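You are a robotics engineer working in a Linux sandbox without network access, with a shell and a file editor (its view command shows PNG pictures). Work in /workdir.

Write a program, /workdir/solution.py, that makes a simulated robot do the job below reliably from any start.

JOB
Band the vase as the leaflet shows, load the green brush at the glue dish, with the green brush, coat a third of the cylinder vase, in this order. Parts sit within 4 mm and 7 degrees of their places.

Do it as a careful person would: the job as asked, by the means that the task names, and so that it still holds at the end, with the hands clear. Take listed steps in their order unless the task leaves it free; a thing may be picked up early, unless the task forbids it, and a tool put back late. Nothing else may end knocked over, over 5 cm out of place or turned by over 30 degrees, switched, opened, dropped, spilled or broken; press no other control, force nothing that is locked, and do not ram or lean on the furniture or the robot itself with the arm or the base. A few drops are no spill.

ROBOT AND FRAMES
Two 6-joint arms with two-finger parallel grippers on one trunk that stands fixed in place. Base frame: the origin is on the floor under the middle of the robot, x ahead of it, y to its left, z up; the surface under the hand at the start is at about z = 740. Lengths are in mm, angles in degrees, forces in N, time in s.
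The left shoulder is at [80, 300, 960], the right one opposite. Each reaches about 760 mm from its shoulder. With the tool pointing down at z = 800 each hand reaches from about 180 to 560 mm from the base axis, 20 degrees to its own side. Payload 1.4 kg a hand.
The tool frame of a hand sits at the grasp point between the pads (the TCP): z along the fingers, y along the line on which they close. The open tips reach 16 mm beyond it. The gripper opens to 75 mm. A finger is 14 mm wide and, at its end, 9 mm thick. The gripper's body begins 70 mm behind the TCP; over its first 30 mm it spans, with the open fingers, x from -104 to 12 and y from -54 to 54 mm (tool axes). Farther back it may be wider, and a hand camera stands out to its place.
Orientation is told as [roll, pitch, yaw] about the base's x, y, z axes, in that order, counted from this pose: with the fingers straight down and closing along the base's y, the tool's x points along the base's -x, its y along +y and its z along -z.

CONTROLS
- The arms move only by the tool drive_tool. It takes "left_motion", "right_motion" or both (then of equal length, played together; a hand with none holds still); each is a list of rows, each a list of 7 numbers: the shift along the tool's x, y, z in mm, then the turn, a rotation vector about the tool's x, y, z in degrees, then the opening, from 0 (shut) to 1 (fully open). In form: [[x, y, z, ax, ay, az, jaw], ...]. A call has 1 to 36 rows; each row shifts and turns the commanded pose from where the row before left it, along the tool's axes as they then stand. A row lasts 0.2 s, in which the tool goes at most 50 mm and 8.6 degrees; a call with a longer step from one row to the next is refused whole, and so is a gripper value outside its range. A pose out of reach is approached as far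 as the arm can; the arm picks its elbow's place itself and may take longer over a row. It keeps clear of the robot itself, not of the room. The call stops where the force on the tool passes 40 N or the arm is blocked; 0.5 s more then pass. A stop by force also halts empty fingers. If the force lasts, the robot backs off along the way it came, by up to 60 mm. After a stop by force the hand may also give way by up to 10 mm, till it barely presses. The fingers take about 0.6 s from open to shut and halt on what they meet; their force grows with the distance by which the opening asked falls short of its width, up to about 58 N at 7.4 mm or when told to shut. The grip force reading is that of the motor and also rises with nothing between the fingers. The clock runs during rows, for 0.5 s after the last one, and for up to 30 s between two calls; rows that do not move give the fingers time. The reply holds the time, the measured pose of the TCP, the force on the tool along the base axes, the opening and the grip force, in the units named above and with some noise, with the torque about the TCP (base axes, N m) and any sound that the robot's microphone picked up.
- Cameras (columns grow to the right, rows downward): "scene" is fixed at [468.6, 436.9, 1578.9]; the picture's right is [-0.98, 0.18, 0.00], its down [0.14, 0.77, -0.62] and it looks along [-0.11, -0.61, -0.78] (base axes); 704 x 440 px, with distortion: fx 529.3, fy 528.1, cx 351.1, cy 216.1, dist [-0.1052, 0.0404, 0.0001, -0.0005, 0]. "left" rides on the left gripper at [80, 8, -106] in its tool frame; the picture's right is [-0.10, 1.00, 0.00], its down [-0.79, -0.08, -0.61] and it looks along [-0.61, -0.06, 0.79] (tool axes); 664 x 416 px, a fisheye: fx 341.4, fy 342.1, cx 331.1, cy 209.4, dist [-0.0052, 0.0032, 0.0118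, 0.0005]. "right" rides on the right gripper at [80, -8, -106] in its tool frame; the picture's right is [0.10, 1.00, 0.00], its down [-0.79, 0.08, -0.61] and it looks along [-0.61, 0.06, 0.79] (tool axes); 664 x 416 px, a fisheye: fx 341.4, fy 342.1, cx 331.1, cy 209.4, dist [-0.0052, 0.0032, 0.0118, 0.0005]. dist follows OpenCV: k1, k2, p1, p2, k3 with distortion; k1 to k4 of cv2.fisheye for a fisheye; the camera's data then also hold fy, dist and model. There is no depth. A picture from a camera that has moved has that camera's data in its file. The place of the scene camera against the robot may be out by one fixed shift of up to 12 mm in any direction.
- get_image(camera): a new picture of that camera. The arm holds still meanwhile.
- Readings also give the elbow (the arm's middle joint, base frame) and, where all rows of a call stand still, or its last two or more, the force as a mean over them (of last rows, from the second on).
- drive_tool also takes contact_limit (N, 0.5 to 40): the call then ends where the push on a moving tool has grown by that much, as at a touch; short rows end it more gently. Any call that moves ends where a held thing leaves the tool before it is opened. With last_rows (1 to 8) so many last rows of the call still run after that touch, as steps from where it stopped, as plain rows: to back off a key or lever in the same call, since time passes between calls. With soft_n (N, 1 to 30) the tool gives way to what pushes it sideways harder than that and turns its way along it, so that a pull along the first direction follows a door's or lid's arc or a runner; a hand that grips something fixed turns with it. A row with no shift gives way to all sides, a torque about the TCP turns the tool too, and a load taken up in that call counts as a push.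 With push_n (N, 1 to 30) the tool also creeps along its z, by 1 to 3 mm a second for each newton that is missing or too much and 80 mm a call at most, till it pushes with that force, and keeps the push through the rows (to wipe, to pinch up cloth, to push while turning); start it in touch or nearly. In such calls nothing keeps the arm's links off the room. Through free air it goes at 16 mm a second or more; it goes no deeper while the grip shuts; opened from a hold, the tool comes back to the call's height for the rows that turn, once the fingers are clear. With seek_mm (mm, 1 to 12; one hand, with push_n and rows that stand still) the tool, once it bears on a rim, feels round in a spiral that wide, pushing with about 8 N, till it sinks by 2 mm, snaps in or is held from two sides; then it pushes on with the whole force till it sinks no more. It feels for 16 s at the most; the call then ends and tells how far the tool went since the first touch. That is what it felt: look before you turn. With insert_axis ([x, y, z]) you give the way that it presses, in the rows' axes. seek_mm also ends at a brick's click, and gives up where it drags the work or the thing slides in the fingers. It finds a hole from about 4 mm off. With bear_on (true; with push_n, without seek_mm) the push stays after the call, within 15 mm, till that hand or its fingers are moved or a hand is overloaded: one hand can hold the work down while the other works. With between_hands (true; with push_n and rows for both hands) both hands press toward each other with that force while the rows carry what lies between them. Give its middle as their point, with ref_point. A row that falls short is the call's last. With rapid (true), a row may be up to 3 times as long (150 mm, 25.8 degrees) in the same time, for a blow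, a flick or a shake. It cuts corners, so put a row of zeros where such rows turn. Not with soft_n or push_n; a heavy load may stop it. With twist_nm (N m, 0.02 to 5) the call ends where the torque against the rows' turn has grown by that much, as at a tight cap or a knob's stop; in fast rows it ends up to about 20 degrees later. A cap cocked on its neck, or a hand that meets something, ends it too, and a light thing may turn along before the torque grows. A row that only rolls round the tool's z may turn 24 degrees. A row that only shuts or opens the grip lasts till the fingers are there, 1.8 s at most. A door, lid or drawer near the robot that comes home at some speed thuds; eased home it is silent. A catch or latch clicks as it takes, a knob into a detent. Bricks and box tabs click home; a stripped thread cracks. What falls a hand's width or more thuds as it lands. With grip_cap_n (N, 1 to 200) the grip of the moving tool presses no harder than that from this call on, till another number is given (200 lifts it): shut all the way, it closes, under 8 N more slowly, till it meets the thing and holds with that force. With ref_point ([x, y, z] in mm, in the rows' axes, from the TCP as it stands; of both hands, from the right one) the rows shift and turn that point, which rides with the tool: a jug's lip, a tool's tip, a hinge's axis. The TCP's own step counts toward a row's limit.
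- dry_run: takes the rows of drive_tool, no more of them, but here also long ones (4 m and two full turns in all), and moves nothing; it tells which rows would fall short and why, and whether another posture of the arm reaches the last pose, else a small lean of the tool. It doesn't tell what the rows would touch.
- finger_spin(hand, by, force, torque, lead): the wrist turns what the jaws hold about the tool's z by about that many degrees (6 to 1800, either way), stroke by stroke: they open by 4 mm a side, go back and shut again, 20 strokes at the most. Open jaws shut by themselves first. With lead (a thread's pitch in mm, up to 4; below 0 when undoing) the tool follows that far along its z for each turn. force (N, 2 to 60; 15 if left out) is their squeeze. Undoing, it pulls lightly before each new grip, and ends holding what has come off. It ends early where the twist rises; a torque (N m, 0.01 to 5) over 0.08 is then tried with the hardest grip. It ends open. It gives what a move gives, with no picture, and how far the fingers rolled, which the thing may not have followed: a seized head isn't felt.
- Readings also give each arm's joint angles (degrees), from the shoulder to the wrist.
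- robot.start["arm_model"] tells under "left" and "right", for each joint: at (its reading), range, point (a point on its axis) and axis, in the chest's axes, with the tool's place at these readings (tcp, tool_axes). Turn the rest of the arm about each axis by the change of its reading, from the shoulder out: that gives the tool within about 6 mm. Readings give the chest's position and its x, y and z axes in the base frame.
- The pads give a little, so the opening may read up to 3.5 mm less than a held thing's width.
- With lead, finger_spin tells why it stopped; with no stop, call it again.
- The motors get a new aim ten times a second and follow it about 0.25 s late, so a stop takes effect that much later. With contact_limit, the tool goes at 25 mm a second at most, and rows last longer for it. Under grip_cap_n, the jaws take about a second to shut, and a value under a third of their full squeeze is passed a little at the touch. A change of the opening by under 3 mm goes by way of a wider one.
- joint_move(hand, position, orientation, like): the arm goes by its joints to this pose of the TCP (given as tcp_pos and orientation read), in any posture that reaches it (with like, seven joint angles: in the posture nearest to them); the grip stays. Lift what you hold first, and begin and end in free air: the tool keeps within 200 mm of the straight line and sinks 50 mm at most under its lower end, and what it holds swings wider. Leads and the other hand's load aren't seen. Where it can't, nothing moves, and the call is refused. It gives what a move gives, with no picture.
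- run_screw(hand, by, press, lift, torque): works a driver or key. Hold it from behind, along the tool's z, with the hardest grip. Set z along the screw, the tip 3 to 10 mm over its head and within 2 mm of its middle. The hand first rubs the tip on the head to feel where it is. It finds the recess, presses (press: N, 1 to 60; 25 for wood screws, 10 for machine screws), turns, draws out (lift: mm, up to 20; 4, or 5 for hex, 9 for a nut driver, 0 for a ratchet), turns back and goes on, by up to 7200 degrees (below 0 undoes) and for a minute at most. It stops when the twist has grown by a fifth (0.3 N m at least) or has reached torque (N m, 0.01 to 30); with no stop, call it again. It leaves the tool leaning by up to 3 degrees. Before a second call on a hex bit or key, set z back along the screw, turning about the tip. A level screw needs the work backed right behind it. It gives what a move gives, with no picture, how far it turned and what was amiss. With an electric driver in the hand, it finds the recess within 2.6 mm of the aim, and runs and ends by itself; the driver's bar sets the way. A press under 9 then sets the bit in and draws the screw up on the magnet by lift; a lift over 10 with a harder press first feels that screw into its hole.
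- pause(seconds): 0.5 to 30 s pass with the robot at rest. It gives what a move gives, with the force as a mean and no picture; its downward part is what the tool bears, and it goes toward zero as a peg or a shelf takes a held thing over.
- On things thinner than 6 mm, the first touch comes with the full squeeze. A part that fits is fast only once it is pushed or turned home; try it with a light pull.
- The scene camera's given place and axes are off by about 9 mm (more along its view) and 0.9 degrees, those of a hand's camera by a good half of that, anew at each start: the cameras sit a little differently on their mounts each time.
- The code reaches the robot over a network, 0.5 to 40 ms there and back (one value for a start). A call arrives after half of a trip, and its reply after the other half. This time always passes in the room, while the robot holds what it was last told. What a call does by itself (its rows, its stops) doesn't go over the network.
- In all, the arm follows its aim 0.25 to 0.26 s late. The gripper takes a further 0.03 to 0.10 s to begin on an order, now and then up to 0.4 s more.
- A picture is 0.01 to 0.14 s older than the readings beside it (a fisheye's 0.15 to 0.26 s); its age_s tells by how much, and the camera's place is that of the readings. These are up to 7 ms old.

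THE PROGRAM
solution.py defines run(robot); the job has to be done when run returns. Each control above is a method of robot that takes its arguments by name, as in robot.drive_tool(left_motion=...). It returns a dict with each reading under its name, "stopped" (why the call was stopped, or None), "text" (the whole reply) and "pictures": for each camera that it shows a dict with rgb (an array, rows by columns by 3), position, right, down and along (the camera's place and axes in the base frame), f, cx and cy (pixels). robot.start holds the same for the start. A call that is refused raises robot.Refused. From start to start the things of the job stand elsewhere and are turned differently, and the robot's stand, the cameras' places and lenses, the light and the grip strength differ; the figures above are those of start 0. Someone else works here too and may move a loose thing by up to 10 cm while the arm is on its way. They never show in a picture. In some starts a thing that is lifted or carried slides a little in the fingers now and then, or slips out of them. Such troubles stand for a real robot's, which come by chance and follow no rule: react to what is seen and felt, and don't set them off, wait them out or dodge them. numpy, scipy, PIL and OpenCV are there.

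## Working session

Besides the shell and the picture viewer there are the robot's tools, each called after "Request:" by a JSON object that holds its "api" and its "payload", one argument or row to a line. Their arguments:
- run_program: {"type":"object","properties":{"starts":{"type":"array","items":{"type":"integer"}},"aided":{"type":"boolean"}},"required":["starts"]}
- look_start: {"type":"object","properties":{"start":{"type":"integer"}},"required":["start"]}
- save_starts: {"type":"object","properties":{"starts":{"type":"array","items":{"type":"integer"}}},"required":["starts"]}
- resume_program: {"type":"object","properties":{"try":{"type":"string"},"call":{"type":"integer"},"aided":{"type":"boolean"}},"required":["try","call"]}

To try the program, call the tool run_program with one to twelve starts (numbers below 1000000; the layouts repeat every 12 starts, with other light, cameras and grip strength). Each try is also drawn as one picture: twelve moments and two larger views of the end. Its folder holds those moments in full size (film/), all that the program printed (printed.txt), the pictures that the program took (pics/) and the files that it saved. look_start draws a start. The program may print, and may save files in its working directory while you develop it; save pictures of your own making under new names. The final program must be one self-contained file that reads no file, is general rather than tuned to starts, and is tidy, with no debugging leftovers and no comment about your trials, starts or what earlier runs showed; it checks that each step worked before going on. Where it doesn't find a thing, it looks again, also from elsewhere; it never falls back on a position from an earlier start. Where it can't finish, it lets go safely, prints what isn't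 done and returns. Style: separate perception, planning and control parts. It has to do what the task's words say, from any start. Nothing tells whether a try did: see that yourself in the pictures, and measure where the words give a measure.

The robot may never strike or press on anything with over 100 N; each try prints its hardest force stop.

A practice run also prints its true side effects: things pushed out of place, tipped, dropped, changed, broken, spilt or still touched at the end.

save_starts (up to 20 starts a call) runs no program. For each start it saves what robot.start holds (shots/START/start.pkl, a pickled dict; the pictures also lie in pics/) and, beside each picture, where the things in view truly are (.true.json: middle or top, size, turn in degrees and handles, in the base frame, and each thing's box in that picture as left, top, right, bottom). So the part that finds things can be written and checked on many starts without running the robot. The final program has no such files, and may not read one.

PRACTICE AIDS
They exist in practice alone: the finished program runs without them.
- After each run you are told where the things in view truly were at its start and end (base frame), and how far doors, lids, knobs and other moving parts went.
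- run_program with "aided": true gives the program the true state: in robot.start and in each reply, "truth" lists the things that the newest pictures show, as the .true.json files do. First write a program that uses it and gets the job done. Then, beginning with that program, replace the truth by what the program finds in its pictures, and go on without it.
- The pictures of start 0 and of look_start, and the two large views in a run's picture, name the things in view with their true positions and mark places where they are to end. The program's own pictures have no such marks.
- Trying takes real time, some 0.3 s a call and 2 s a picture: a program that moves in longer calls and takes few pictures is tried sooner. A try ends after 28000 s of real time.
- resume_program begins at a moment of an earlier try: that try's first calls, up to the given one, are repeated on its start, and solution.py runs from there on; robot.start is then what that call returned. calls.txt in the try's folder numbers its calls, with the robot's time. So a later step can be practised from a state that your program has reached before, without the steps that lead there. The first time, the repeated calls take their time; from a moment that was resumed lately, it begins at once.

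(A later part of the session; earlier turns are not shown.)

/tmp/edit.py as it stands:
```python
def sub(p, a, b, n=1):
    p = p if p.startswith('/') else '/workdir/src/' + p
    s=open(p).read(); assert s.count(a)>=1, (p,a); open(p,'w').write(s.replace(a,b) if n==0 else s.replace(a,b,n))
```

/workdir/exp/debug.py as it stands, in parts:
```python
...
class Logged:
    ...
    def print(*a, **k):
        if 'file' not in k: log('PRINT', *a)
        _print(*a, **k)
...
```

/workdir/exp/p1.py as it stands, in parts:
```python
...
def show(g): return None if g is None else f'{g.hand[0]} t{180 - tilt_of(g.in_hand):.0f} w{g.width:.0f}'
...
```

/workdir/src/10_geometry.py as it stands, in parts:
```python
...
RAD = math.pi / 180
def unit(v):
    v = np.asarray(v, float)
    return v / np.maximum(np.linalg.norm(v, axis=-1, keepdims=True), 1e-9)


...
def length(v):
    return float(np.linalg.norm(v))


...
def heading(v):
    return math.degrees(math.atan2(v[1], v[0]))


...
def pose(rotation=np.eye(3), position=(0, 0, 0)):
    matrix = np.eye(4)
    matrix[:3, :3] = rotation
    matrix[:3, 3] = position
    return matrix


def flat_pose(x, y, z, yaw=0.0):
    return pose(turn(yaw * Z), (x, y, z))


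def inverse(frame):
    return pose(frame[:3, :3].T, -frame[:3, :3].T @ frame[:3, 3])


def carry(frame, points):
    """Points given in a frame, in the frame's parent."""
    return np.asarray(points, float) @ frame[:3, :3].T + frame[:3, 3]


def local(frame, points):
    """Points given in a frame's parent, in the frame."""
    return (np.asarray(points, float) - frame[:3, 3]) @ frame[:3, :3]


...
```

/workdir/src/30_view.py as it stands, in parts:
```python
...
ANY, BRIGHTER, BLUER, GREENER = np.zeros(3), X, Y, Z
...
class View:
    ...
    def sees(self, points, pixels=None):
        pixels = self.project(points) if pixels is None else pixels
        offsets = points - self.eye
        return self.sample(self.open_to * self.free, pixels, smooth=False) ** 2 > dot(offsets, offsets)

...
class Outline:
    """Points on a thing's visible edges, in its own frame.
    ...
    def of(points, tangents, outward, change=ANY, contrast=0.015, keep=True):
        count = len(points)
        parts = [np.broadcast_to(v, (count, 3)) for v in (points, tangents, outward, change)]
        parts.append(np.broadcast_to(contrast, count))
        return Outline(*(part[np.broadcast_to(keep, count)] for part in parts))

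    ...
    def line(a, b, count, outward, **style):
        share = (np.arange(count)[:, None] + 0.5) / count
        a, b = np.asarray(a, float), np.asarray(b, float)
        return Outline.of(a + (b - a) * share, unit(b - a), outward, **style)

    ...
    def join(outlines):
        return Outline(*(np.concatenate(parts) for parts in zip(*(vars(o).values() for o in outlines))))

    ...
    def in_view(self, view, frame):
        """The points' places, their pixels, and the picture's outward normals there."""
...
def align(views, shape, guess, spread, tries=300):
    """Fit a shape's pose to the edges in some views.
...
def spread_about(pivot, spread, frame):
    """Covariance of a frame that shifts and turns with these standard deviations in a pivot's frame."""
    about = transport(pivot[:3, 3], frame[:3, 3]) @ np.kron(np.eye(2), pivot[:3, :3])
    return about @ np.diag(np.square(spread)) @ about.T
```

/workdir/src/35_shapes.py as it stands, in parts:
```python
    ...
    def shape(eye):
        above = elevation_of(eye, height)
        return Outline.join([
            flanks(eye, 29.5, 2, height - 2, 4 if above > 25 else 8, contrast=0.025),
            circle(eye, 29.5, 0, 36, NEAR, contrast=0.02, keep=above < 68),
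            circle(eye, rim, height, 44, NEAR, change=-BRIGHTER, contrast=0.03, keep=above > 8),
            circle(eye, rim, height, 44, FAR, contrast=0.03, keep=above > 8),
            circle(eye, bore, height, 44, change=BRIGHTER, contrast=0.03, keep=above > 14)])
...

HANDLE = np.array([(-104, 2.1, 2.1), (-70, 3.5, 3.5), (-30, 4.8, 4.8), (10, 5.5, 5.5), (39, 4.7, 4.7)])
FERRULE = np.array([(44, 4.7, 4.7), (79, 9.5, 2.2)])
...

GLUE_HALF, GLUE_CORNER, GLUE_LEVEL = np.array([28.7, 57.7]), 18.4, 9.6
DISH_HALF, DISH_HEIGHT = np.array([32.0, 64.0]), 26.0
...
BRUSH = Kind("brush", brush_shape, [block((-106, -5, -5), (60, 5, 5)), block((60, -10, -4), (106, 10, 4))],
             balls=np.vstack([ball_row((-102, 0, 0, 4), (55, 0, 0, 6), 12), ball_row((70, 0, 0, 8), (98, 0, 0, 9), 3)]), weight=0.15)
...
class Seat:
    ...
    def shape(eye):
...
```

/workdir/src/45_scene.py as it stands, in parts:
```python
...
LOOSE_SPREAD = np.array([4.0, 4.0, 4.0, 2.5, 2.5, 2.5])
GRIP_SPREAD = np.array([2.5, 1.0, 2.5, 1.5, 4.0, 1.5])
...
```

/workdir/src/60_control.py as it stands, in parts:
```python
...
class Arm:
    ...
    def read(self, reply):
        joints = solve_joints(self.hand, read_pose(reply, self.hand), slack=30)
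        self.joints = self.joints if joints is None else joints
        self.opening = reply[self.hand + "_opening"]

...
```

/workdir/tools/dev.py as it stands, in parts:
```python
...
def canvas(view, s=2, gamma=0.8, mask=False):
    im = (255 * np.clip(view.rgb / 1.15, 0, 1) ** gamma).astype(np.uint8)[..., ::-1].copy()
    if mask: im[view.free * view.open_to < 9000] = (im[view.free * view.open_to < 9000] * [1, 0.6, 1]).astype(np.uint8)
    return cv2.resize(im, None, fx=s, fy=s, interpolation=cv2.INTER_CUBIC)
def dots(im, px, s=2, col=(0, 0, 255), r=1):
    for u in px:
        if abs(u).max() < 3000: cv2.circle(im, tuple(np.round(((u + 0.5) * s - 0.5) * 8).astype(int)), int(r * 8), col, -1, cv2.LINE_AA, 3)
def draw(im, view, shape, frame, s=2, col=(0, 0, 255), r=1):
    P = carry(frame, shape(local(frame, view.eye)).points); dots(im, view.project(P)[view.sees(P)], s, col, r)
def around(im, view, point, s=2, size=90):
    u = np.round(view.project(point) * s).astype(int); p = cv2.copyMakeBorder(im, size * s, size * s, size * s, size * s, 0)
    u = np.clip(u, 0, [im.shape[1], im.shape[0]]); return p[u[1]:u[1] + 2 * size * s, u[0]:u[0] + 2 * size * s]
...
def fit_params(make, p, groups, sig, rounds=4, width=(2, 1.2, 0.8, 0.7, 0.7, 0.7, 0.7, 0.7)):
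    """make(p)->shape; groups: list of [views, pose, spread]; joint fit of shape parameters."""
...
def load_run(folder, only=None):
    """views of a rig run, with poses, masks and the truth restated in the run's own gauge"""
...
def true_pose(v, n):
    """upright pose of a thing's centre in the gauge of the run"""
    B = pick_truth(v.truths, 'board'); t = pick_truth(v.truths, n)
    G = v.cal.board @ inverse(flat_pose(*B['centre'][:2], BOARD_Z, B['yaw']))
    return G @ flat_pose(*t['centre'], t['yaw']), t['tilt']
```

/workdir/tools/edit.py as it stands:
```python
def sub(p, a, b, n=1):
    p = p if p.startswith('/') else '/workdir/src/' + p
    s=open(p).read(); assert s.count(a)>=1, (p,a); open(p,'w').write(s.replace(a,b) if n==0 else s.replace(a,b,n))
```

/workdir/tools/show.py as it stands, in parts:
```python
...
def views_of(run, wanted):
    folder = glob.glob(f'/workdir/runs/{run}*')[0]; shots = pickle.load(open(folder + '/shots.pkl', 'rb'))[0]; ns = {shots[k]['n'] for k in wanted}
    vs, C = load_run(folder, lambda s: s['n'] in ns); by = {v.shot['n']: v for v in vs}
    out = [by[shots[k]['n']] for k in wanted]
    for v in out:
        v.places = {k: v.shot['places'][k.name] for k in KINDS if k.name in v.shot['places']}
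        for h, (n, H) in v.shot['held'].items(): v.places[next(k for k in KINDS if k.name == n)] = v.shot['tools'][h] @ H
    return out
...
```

```bash
cd /workdir; cut -c1-230 runs/026_start57/log.txt | head -70; python tools/show.py 026 /tmp/a.png 1 200 0 1 2 3 6 7
```

```text
 142    0.0 == state saved
 142    0.0 > take_brush
 143  283.8  go left <275.0,320.0,985.0 t0.0 y180> = None err [-0.73  0.67 -1.12 -0.19  0.35 -0.01] q [  5.   0. 105.  80.  89.   7.]
 144  287.2  go right <275.0,-320.0,985.0 t0.0 y180> = None err [ 0.48 -2.03 -0.4   0.02  0.2   0.08] q [ -5.  -4. 108.  74.  89.  -5.]
 144  287.2  plan_handover = (<424.6,107.9,958.4 t74.1 y-57> Grasp(left tilt90 [-13.77   0.    61.06] off70 open40)) cpu7.6
 144  287.2  > take brush Grasp(right tilt19 [1.89 0.   3.36] off60 open34)
 144  287.2   > close_on brush Grasp(right tilt19 [1.89 0.   3.36] off60 open34)
 145  296.6    grip Arm 34.00 = None 34.40
 146  301.1    go right <437.4,-14.9,834.0 t18.0 y-139> = None err [-0.02  4.39  1.22  0.13 -0.2   0.07] q [39. 42. 80. 36. 88. -3.]
 147  301.1    look right V0
 147  301.1    confirm (V0) brush None = True <449.6,-4.5,774.6 t1.0 y-139>
 148  303.2    slide right <442.6,-11.1,809.7 t18.3 y-139> 60 = None err [-0.44  3.03  1.1  -0.13 -0.24 -0.2 ] q [39. 45. 81. 33. 88. -3.]
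 149  303.2    look right V1
 149  303.2    confirm (V1) brush None = True <448.9,-5.1,775.0 t0.3 y-139>
 150  305.6    slide right <449.5,-4.7,778.8 t18.4 y-139> 40.00 = None err [-1.    4.07  0.36  0.24 -0.3   0.18] q [38. 50. 79. 29. 86. -3.]
 151  307.1    slide right <449.5,-4.7,778.8 t18.4 y-139> 20.00 = None err [-2.65  2.37  0.23 -0.13  0.11  0.08] q [38. 50. 79. 30. 86. -3.]
 152  308.2    grip Arm 0 = None 10.30
 153  310.2   slide right <447.0,-2.4,814.0 t18.2 y-139> = None err [-0.14  1.43  0.34  0.22 -0.25  0.1 ] q [39. 46. 77. 35. 86. -3.]
 154  310.2   look right V2 glas:[512.0, -98.0, 780.0]t0 cyli:[513.0, -98.0, 870.0]t0 gree:[447.0, 8.0, 807.0]t2
 154  310.2    . (V2) brush M(<446.9,-1.8,812.5 t1.8 y-139> s0.69 n39)
 154  310.2   in_hand (V2) brush <446.9,-0.9,814.4 t18.5 y-139> <1.7,0.0,3.6 t18.6 y-0> = <1.1,-0.7,1.5 t16.7 y1>
 154  310.2  > hand_over right (Grasp(left tilt90 [-13.77   0.    61.06] off70 open40) Grasp(left tilt90 [-13.77   0.    61.06] off70 open40))
 154  310.2   plan_handover = (<424.6,107.9,958.4 t74.1 y-57> Grasp(left tilt90 [-13.77   0.    61.06] off70 open40)) cpu5.8
 155  320.6   go right <422.8,107.2,958.8 t85.4 y-34> = None err [-1.19  4.54 -5.56 -0.16  0.97  0.21] q [ 49.  26. 126. -60.  76. -41.]
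 156  320.6   look right V3 glas:[512.0, -98.0, 780.0]t0 cyli:[513.0, -98.0, 870.0]t0 gree:[419.0, 124.0, 954.0]t74
 156  320.6    . (V3) brush M(<422.4,110.0,953.4 t74.7 y-56> s0.64 n38)
 156  320.6   in_hand (V3) brush <421.6,111.7,953.3 t84.8 y-34> <1.1,-0.7,1.5 t16.7 y1> = <1.0,-1.2,-1.1 t14.9 y1>
 156  320.6   > close_on brush Grasp(left tilt90 [-13.77   0.    61.06] off70 open40)
 157  321.9    grip Arm 40.00 = None 40.10
 158  326.1    go left <377.3,182.6,1053.7 t35.0 y150> = None err [-0.69 -0.09  0.47  0.25 -0.34  0.3 ] q [-10.   6.  86.  69. 116.  23.]
 159  326.1    look left V4
 159  326.1    confirm (V4) brush None = False None
 159  326.1 PRINT Setback in 'take the brush': the brush is not where it was.
 159  326.1 > recover
 161  328.2  > back_out left
 162  330.7  > back_out right
 162  330.7 == state saved
 162  330.7 > take_brush
 162  330.7  > hand_over right (Grasp(left tilt90 [-13.77   0.    61.06] off70 open40) Grasp(left tilt90 [-13.77   0.    61.06] off70 open40))
 163  333.8   go left <275.0,320.0,985.0 t0.0 y180> = None err [ 1.27 -1.05  0.68 -0.59  0.15  0.04] q [  4.   0. 104.  80.  89.   7.]
 163  333.8   plan_handover = (<483.9,123.0,868.4 t42.6 y-64> Grasp(left tilt90 [-13.77   0.    61.06] off70 open40)) cpu7.9
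 164  344.7   go right <482.9,124.2,867.3 t46.9 y-53> = None err [-0.28  3.11  4.58  0.82 -0.52  0.05] q [ 48.  42.  86.   1.  82. -67.]
 165  344.7   look right V5 glas:[512.0, -98.0, 780.0]t0 cyli:[513.0, -98.0, 870.0]t0 gree:[480.0, 140.0, 866.0]t45
 165  344.7    . (V5) brush M(<484.2,126.6,872.1 t43.2 y-64> s0.69 n38)
 165  344.7   in_hand (V5) brush <482.6,127.3,871.9 t47.9 y-53> <1.0,-1.2,-1.1 t14.9 y1> = <1.3,-1.1,0.1 t15.8 y1>
 165  344.7   > close_on brush Grasp(left tilt90 [-13.77   0.    61.06] off70 open40)
 166  345.8    grip Arm 40.00 = None 40.10
 167  350.0    go left <434.5,244.9,902.1 t72.9 y-176> = None err [-2.45  1.26 -4.53  0.55  0.61  0.19] q [ 15.  31. 107.  34. 161.  31.]
 168  350.0    look left V6
 168  350.0    confirm (V6) brush None = False None
 168  350.0 PRINT Setback in 'take the brush': the brush is not where it was.
 168  350.0 > recover
 170  352.1  > back_out left
 171  355.1  > back_out right
 171  355.1 == state saved
 171  355.1 > put_brush_back
 172  360.3  go right <450.9,-1.6,808.5 t15.0 y-138> = None err [-1.66 -0.44  1.56 -0.21 -0.2   0.55] q [39. 50. 71. 41. 88. -4.]
 173  360.3  look right V7
 173  360.3   . (V7) brush M(<447.9,-4.1,808.9 t2.4 y-138> s0.66 n40)
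 173  360.3  in_hand (V7) brush <449.0,-2.1,809.8 t15.0 y-137> <1.3,-1.1,0.1 t15.8 y1> = <2.3,-0.7,0.4 t16.6 y1>
 174  363.1  slide right <451.8,-1.3,773.1 t15.9 y-138> 30 = None err [-1.94 -0.58  4.47 -0.35  0.46  0.18] q [39. 53. 73. 35. 88. -3.]
 174  363.1  > release right
 175  364.3   grip Arm 34.00 = None 34.30
 175  364.3  > withdraw right 70
 177  366.9  look right V8
 177  366.9  confirm (V8) brush None = True <449.4,-2.7,776.1 t1.1 y-138>
 178  371.1 go left <275.0,320.0,985.0 t0.0 y180> = None err [ 1.4  -1.05 -0.12 -0.26 -0.15 -0.18] q [  4.  -0. 105.  79.  89.   7.]
 179  375.2 go right <275.0,-320.0,985.0 t0.0 y180> = None err [-2.87 -2.34 -1.18  0.16  0.84 -0.14] q [ -5.  -4. 108.  74.  89.  -5.]
 179  375.2 PRINT Not done: take the brush; load the brush; coat a third of the vase; put the brush back; check the banded vase.
 179  375.2 END {leaflet:<633.0,-197.5,740.0 t0.0 y-146> glue dish:<742.6,157.6,739.7 t0.5 y97> pedestal:<517.1,-107.8,746.1 t0.9 y0> vase:<516.4,-107.5,796.1 t0.9 y0> wide band:<516.1,-107.5,810.1 t0.9 y0> lipped band:<514.4,-106
```

View /tmp/a.png

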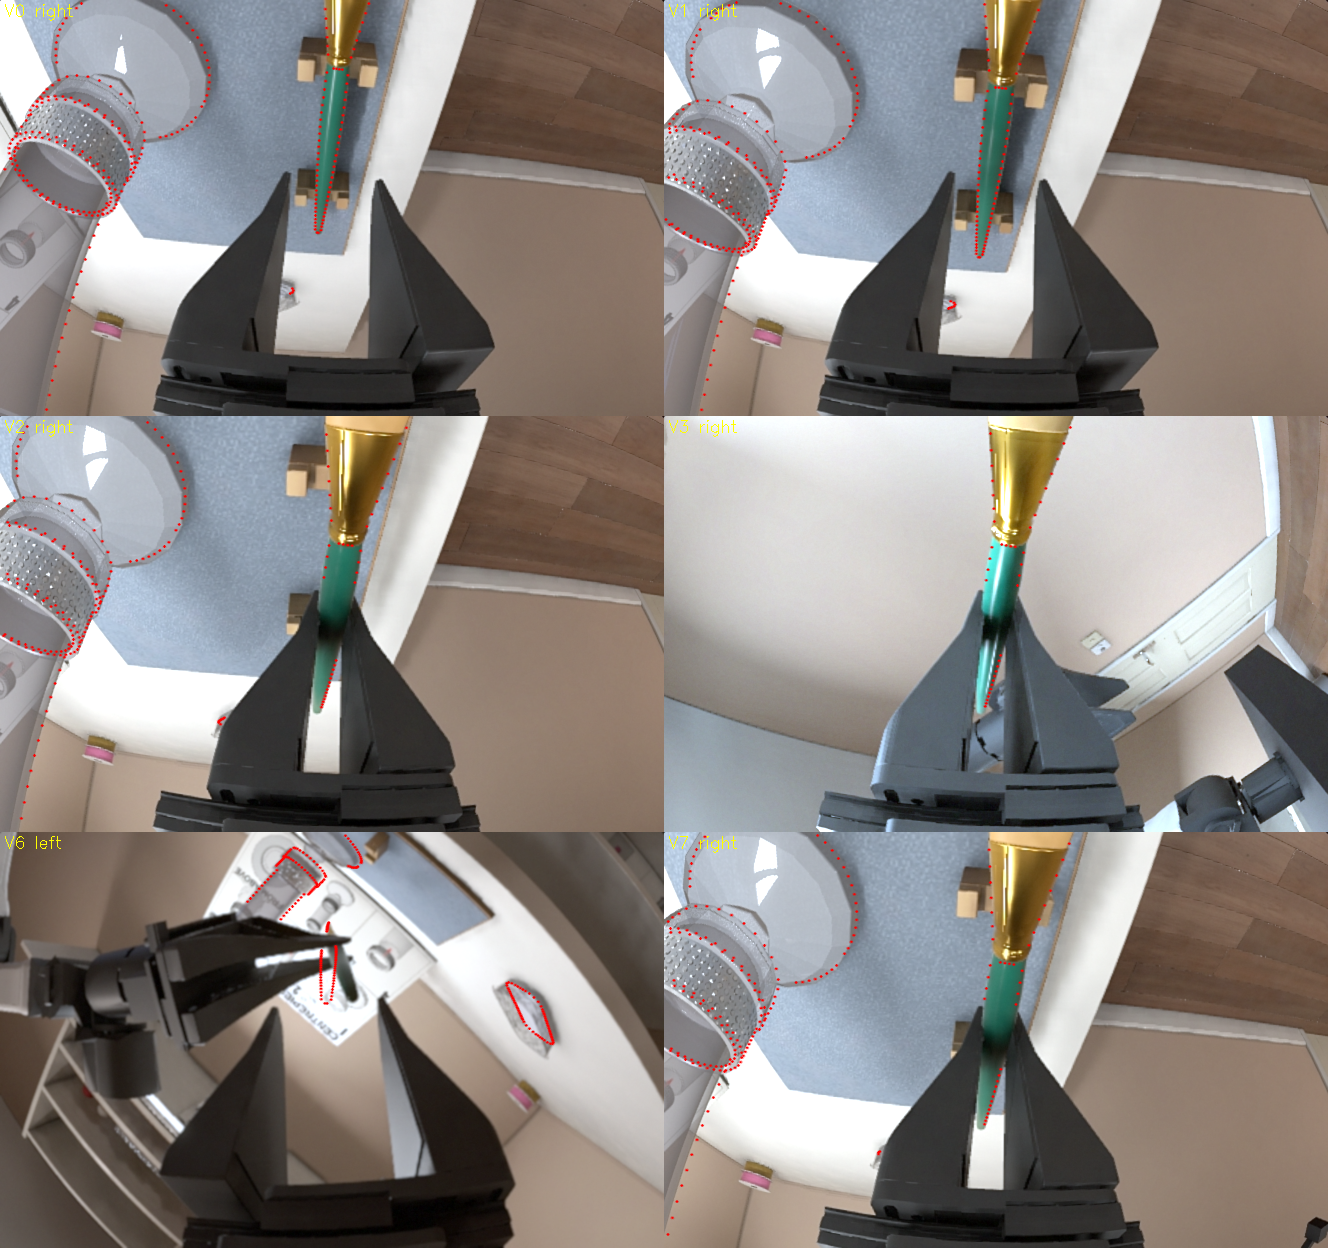

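```bash
cd /workdir && cat > /tmp/t2.py <<'EOF'
__name__='m'; exec(open('/workdir/tools/show.py').read())
tiles=[]
for v in views_of('026',[4,6]):
    P=v.places[BRUSH]
    for sp in (1,2,3):
        m=align([v],BRUSH.shape,P,LOOSE_SPREAD*[sp,sp,sp,1,1,1],1500); print(sp,m.support,m.seen,local(v.shot['tools']['left'],carry(m.pose,-62*X))-local(v.shot['tools']['left'],carry(P,-62*X)))
    im=canvas(v,4,0.6,mask=True); draw(im,v,BRUSH.shape,P,4,(0,0,255),1.3); draw(im,v,BRUSH.shape,m.pose,4,(0,255,255),1.3)
    tiles.append(around(im,v,carry(P,-30*X),4,85))
cv2.imwrite('/tmp/a.png',np.hstack(tiles))
EOF
python /tmp/t2.py
```

```text
1 0.20810301403404616 65 [0.12 8.72 0.17]
2 0.19274884839518003 67 [-1.28  9.02 -0.05]
3 0.19668264054553866 66 [-1.5   9.03  0.38]
1 0.2447074343154809 66 [ 0.41  8.56 -0.3 ]
2 0.24442502424192128 66 [ 0.97  8.6  -1.46]
3 0.25892259405549867 63 [ 4.56  8.75 -8.21]
```

View /tmp/a.png

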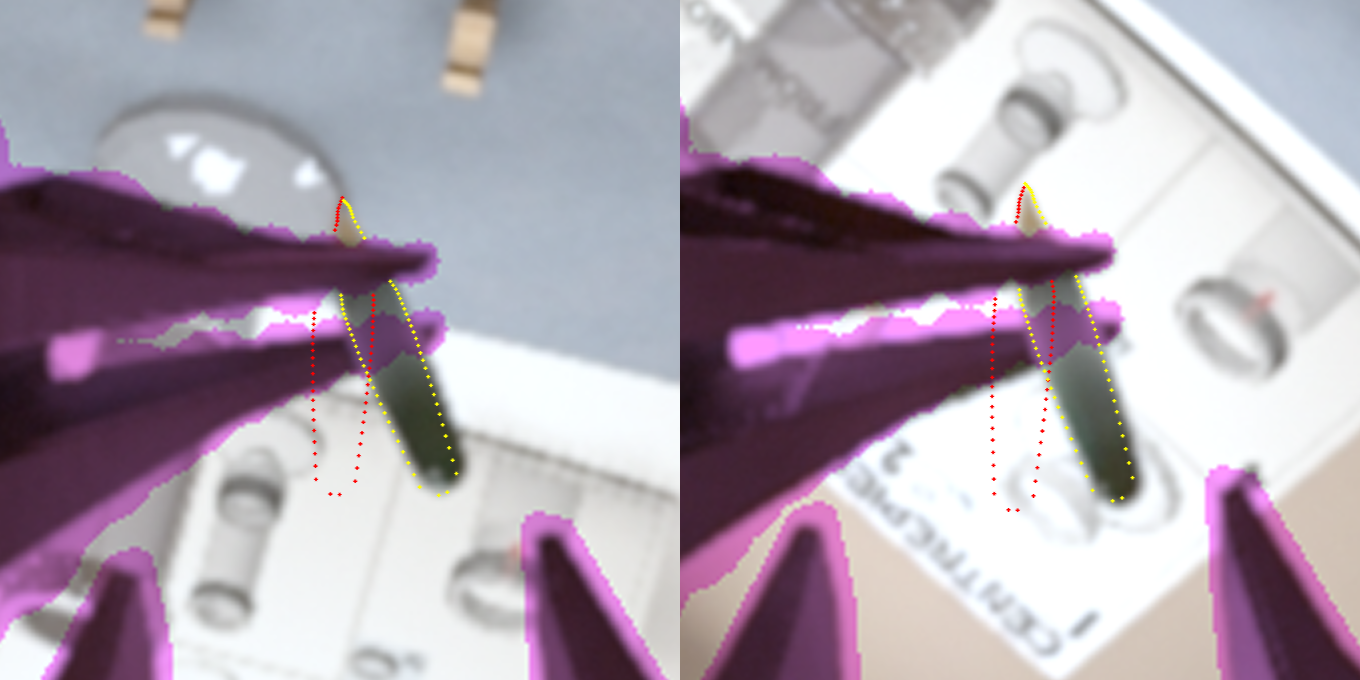

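```bash
cd /workdir && python - <<'EOF'
p='src/35_shapes.py'; s=open(p).read()
a=s.index('HANDLE = np.array'); b=s.index('GLUE_HALF, GLUE_CORNER')
s=s[:a]+'''def lathed(sections):
    """Points on a body along x, from its elliptic sections: x, half width and half thickness."""
    angles = np.arange(20) * 18 * RAD
    return (np.array(sections, float)[:, None] * np.c_[np.ones(20), np.cos(angles), np.sin(angles)]).reshape(-1, 3)


def silhouette(eye, bodies, count):
    """The outline that some convex bodies around the origin show together. Each is given by its points and its style."""
    sight = unit(-eye)
    side = unit(np.cross(sight, X + 1e-3 * Y))

    def flat(points):
        return ((points - eye) @ np.c_[side, np.cross(sight, side)] / ((points - eye) @ sight)[:, None]).astype(np.float32)

    hulls = [points[cv2.convexHull(flat(points), returnPoints=False)[:, 0]] for points, _ in bodies]
    spans = [np.linalg.norm(unit(np.roll(hull, -1, axis=0) - eye) - unit(hull - eye), axis=1) ** 0.8 for hull in hulls]
    spacing, outlines = sum(span.sum() for span in spans) / count, []
    for hull, span, (_, style) in zip(hulls, spans, bodies):
        ends = np.cumsum(span)
        marks = np.arange(spacing / 2, ends[-1], spacing)
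        edge = np.searchsorted(ends, marks)
        along = (np.roll(hull, -1, axis=0) - hull)[edge]
        points = hull[edge] + along * (1 - (ends[edge] - marks) / span[edge])[:, None]
        outward = unit(np.cross(along, points - eye))
        others = [flat(other) for other in hulls if other is not hull]
        clear = [all(cv2.pointPolygonTest(other, point.tolist(), False) < 0 for other in others) for point in flat(points + 0.3 * outward)]
        outlines.append(Outline.of(points, unit(along), outward, keep=np.array(clear, bool), **style))
    return Outline.join(outlines)


HANDLE = lathed([(-106.2, 0.8, 0.8), (-104, 2.1, 2.1), (-70, 3.5, 3.5), (-30, 4.8, 4.8), (10, 5.5, 5.5), (42, 4.7, 4.7)])
FERRULE = lathed([(42, 4.7, 4.7), (79, 9.5, 2.2)])
BRISTLES = lathed([(79, 9.5, 2.2), (93, 10.9, 2.2), (104.5, 9.9, 0.8)])
BRUSH_TIP, BRUSH_HALF_WIDTH = 106.0, 10.0


def brush_shape(eye):
    """The brush, with x toward its bristles and z across their flat face."""
    green, gold = dict(change=unit(0.2 * BRIGHTER - GREENER), contrast=0.012), dict(change=unit(0.2 * BRIGHTER + BLUER), contrast=0.025)
    across = unit(np.cross(X, eye))
    collar = 42 * X + 4.5 * np.cross(across, X)
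    return Outline.join([silhouette(eye, [(HANDLE, green), (FERRULE, gold), (BRISTLES, dict(contrast=0.025))], 130),
                         Outline.line(collar - 2.5 * across, collar + 2.5 * across, 5, X, change=-BLUER, contrast=0.025,
                                      keep=abs(unit(eye - collar)[0]) < 0.85)])


'''+s[b:]
open(p,'w').write(s)
EOF
cat > /tmp/t2.py <<'EOF'
__name__='m'; exec(open('/workdir/tools/show.py').read())
tiles=[]
t=time.time(); [brush_shape(np.array([100.,20,120])) for _ in range(100)]; print('ms',(time.time()-t)*10)
for v in views_of('026',[4,6,0,2]):
    P=v.places[BRUSH]
    m=align([v],BRUSH.shape,P,[4,4,4,3.5,3.5,3.5],600); T=v.shot['tools'][v.cam]; print(round(m.support,2),m.seen,local(T,carry(m.pose,-62*X))-local(T,carry(P,-62*X)), m.pose[:3,3], m.pose[:3,0])
    s=4 if v.cam=='left' else 2
    im=canvas(v,s,0.6,mask=True); draw(im,v,BRUSH.shape,m.pose,s,(0,255,255),1.3)
    o=BRUSH.shape(local(m.pose,v.eye)); _,px,nr=o.in_view(v,m.pose); dots(im,px+2*nr,s,(0,0,255),0.7)
    tiles.append(around(im,v,carry(P,(-30 if s==4 else 10)*X),s,340//s))
cv2.imwrite('/tmp/a.png',np.vstack([np.hstack(tiles[:2]),np.hstack(tiles[2:])]))
EOF
python /tmp/t2.py
```

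```text
ms 5.697388648986816
0.28 70 [ 1.23  9.09 -0.95] [424.78 114.39 952.97] [ 0.36 -0.63 -0.69]
0.55 76 [-1.68 10.36 -6.07] [486.07 134.66 869.7 ] [ 0.37 -0.92 -0.15]
0.73 70 [ 1.81 -0.   -2.84] [448.97  -5.16 775.48] [-0.75 -0.66  0.02]
0.56 44 [-3.36 -1.87 -8.13] [447.72  -1.23 813.79] [-0.76 -0.64 -0.09]
```

View /tmp/a.png

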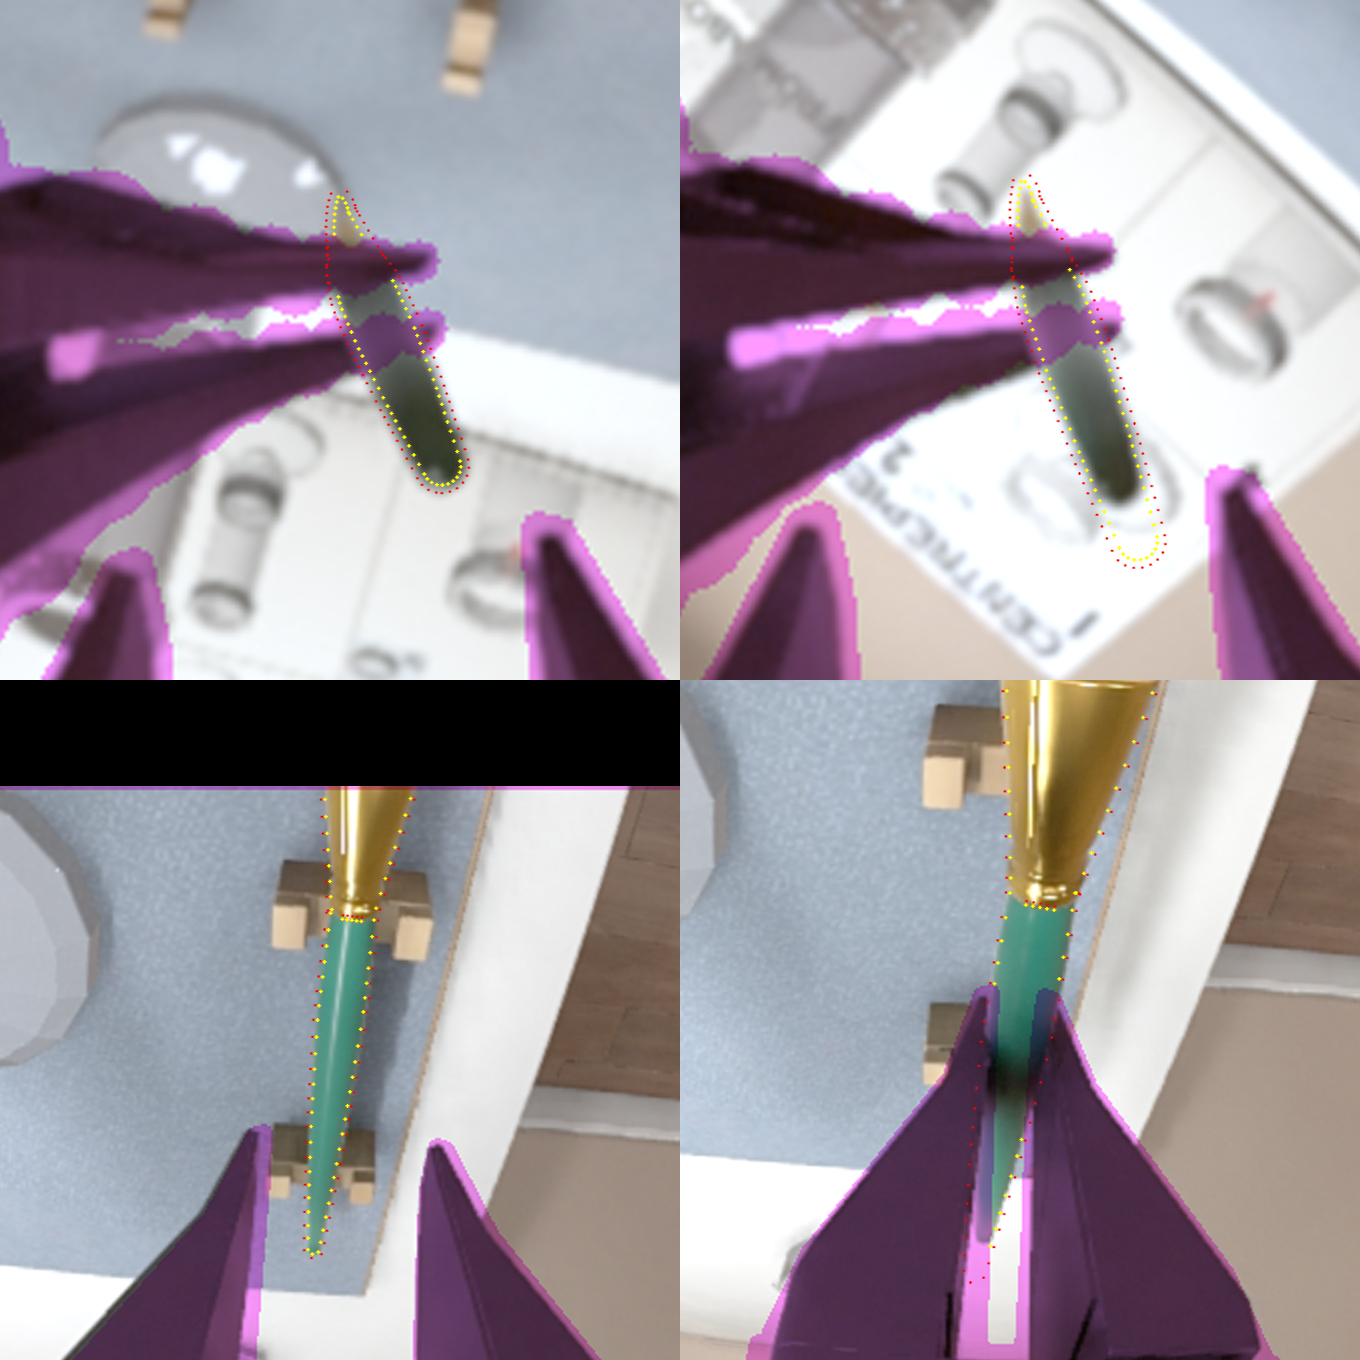

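```bash
cd /workdir && python - <<'EOF'
exec(open('/workdir/tools/edit.py').read())
sub('35_shapes.py', '''    green, gold = dict(change=unit(0.2 * BRIGHTER - GREENER), contrast=0.012), dict(change=unit(0.2 * BRIGHTER + BLUER), contrast=0.025)
    across = unit(np.cross(X, eye))
    collar = 42 * X + 4.5 * np.cross(across, X)
    return Outline.join([silhouette(eye, [(HANDLE, green), (FERRULE, gold), (BRISTLES, dict(contrast=0.025))], 130),
                         Outline.line(collar - 2.5 * across, collar + 2.5 * across, 5, X, change=-BLUER, contrast=0.025,
                                      keep=abs(unit(eye - collar)[0]) < 0.85)])
''', '''    across = unit(np.cross(X, eye))
    collar = 42 * X + 4.5 * np.cross(across, X)
    end_on = abs(unit(eye - collar)[0]) > 0.85
    plain = dict(contrast=0.02)
    green, gold = (plain, plain) if end_on else (dict(change=-GREENER, contrast=0.012), dict(change=BLUER, contrast=0.025))
    return Outline.join([silhouette(eye, [(HANDLE, green), (FERRULE, gold), (BRISTLES, plain)], 130),
                         Outline.line(collar - 2.5 * across, collar + 2.5 * across, 5, X, change=-BLUER, contrast=0.025, keep=not end_on)])
''')
sub('35_shapes.py', "** 0.8 for hull", "** 0.7 for hull")
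EOF
cat > /tmp/t3.py <<'EOF'
__name__='m'; exec(open('/workdir/tools/show.py').read())
def make(p):
    H=lathed([(p[0], 0.8, 0.8), (p[0]+2.2, p[1], p[1]), (-70, p[2], p[2]), (-30, p[3], p[3]), (10, p[4], p[4]), (p[6], p[5], p[5])]); F=lathed([(p[6], p[7], p[7]), (79, p[8], 2.2)]); B=lathed([(79, p[8], 2.2), (93, p[9], 2.2), (p[10], p[11], 0.8)])
    def shape(eye):
        global HANDLE, FERRULE, BRISTLES
        HANDLE, FERRULE, BRISTLES = H, F, B
        o=brush_shape(eye); k=np.abs(o.tangents@X)<1e-9; k[:-5]=False; o.points=o.points.copy(); o.points[k,0]=p[6]; return o
    return shape
p0=[-106.2,2.1,3.5,4.8,5.5,4.7,42,4.7,9.5,10.9,104.5,9.9]
groups=[]
for v in views_of('026',[0,1,8]):
    P=v.places[BRUSH].copy(); P=flat_pose(*P[:2,3],771,heading(P[:3,0])); groups.append([[v],P,[4,4,0.2,1,0.3,2]])
p,poses=fit_params(make,p0,groups,[2,.5,.5,.5,.5,.5,4,.5,1,1,2,1],5)
for P in poses: print(P[:3,3],P[:3,0])
groups=[]
for i in (36,37,38,42,45,39,41,43,46,47):
    vs,C=load_run(f'/workdir/runs/021_start{i}',lambda s:s['cam']!='scene'); 
    for v in vs:
        P,t=true_pose(v,'brush')
        if v.sees(carry(P,BRUSH.balls[:,:3])).mean()>0.6 and length(P[:3,3]-v.eye)<380:
            groups.append([[v],P,[4,4,1,3,1.0,2]])
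print(len(groups))
p,poses=fit_params(make,p0,groups,[2,.5,.5,.5,.5,.5,4,.5,1,1,2,1],4)
EOF
python /tmp/t3.py; python /tmp/t2.py
```

```text
0 support [0.66 0.68 0.74 0.76] [-107.73    2.21    3.63    5.02    5.7     4.99   41.58    4.46    9.76   10.9   104.5     9.9 ]
1 support [0.79 0.8  0.83 0.84] [-107.62    2.16    3.65    5.02    5.69    5.01   41.54    4.36    9.83   10.9   104.5     9.9 ]
2 support [0.8  0.81 0.84 0.85] [-107.57    2.16    3.65    5.01    5.69    5.02   41.74    4.29    9.85   10.9   104.5     9.9 ]
3 support [0.81 0.81 0.82 0.84] [-107.53    2.16    3.65    5.01    5.69    5.03   41.82    4.25    9.87   10.9   104.5     9.9 ]
4 support [0.81 0.81 0.82 0.85] [-107.56    2.16    3.65    5.01    5.69    5.04   41.8     4.26    9.86   10.9   104.5     9.9 ]
[451.16  -2.93 771.  ] [-0.75 -0.66 -0.  ]
[450.91  -3.01 771.02] [-0.75 -0.66 -0.  ]
[451.53  -0.4  771.01] [-0.75 -0.66 -0.01]
50
0 support [0.56 0.65 0.78 0.87] [-108.33    2.33    3.61    4.84    5.48    4.8    42.14    4.45    9.5    10.87  104.99   10.18]
1 support [0.55 0.66 0.8  0.88] [-108.64    2.33    3.62    4.86    5.5     4.79   42.2     4.42    9.5    10.85  105.14   10.21]
2 support [0.54 0.66 0.8  0.88] [-108.43    2.33    3.62    4.88    5.52    4.81   42.37    4.4     9.49   10.84  105.32   10.21]
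3 support [0.55 0.66 0.8  0.88] [-108.23    2.34    3.63    4.89    5.53    4.82   42.5     4.38    9.49   10.83  105.44   10.21]
ms 5.805516242980957
0.46 63 [ 1.53  9.41 -1.22] [424.76 114.72 953.16] [ 0.36 -0.63 -0.69]
0.57 73 [-1.77 10.4  -6.09] [486.15 134.7  869.71] [ 0.37 -0.92 -0.15]
0.78 66 [ 1.37 -0.18 -2.07] [449.46  -4.71 774.61] [-0.75 -0.66  0.01]
0.61 40 [-0.47 -1.23 -3.88] [446.48  -2.27 812.74] [-0.76 -0.65 -0.02]
```

```bash
cd /workdir && python - <<'EOF'
exec(open('/workdir/tools/edit.py').read())
p='src/35_shapes.py'; s=open(p).read()
a=s.index('HANDLE = lathed'); b=s.index('BRUSH_TIP, BRUSH_HALF')
s=s[:a]+'''HANDLE = lathed([(x, radius, radius) for x, radius in ((-106.2, 0.9), (-104.2, 2.2), (-69, 3.62), (-29, 4.92), (11, 5.58), (43.2, 4.9))])
FERRULE = lathed([(43.2, 4.35, 4.35), (80.3, 9.6, 2.2)])
BRISTLES = lathed([(80.3, 9.6, 2.2), (94, 10.9, 2.2), (106.2, 10.1, 0.8)])
'''+s[b:]
s=s.replace("collar = 42 * X","collar = 43.2 * X")
open(p,'w').write(s)
EOF
cat > /tmp/t2.py <<'EOF'
__name__='m'; exec(open('/workdir/tools/show.py').read())
tiles=[]
for v in views_of('026',[4,6,0,1,2,3,5,7]):
    P=v.places[BRUSH]; R=v.shot['tools']['right']
    sp=spread_about(R,(2.5,2,4,1.2,4,1.2),P) if v.cam=='left' else spread_about(R,GRIP_SPREAD,P) if v.shot['held'] else LOOSE_SPREAD
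    m=align([v],BRUSH.shape,P,sp,600); T=v.shot['tools'][v.cam]; H=inverse(R)@m.pose; print(v.cam,round(m.support,2),m.seen,local(T,carry(m.pose,-62*X))-local(T,carry(P,-62*X)), m.pose[:3,3], 'in right',H[:3,3], math.degrees(math.asin(H[2,0])), math.degrees(math.asin(H[1,0])))
    s=4 if v.cam=='left' else 2
    im=canvas(v,s,0.6,mask=False); draw(im,v,BRUSH.shape,m.pose,s,(0,255,255),1.3)
    tiles.append(around(im,v,carry(P,(-30 if s==4 else 10)*X),s,240//s))
cv2.imwrite('/tmp/a.png',np.vstack([np.hstack(tiles[:3]),np.hstack(tiles[4:7])]))
EOF
python /tmp/t2.py
```

```text
left 0.61 67 [ 1.25  8.91 -1.72] [424.38 114.93 953.35] in right [ 0.28 -0.9   4.31] -18.35704479657815 0.46768109394388013
left 0.66 69 [-0.22  9.88 -4.45] [486.07 133.23 869.18] in right [-1.49 -1.93  6.97] -19.310894520936063 1.200829712277817
right 0.83 65 [-0.12 -0.1  -0.05] [450.92  -3.27 773.21] in right [ 4.73 -2.88 63.13] -18.843470948242437 0.005446396053329462
right 0.81 64 [-0.5   0.11  1.7 ] [450.29  -3.76 773.53] in right [ 3.02 -2.18 38.1 ] -19.135641120261862 -0.14238676111009027
right 0.65 39 [-2.25 -1.05 -1.63] [448.11  -0.49 811.35] in right [-0.19 -0.54  3.22] -17.292024819935047 0.4756505064128828
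right 0.62 38 [-1.81 -0.33 -2.12] [422.4  112.13 954.09] in right [-0.33 -0.97  0.67] -15.418813420384751 0.6981778908818768
right 0.61 38 [-0.64  0.23  3.84] [483.87 128.38 871.57] in right [ 0.   -0.99  1.4 ] -16.068519122037273 0.7718026666782087
right 0.6 38 [-1.44  0.36  1.62] [449.92  -2.23 807.94] in right [-0.08 -0.69  1.99] -15.388710851131084 0.8787679416924274
```

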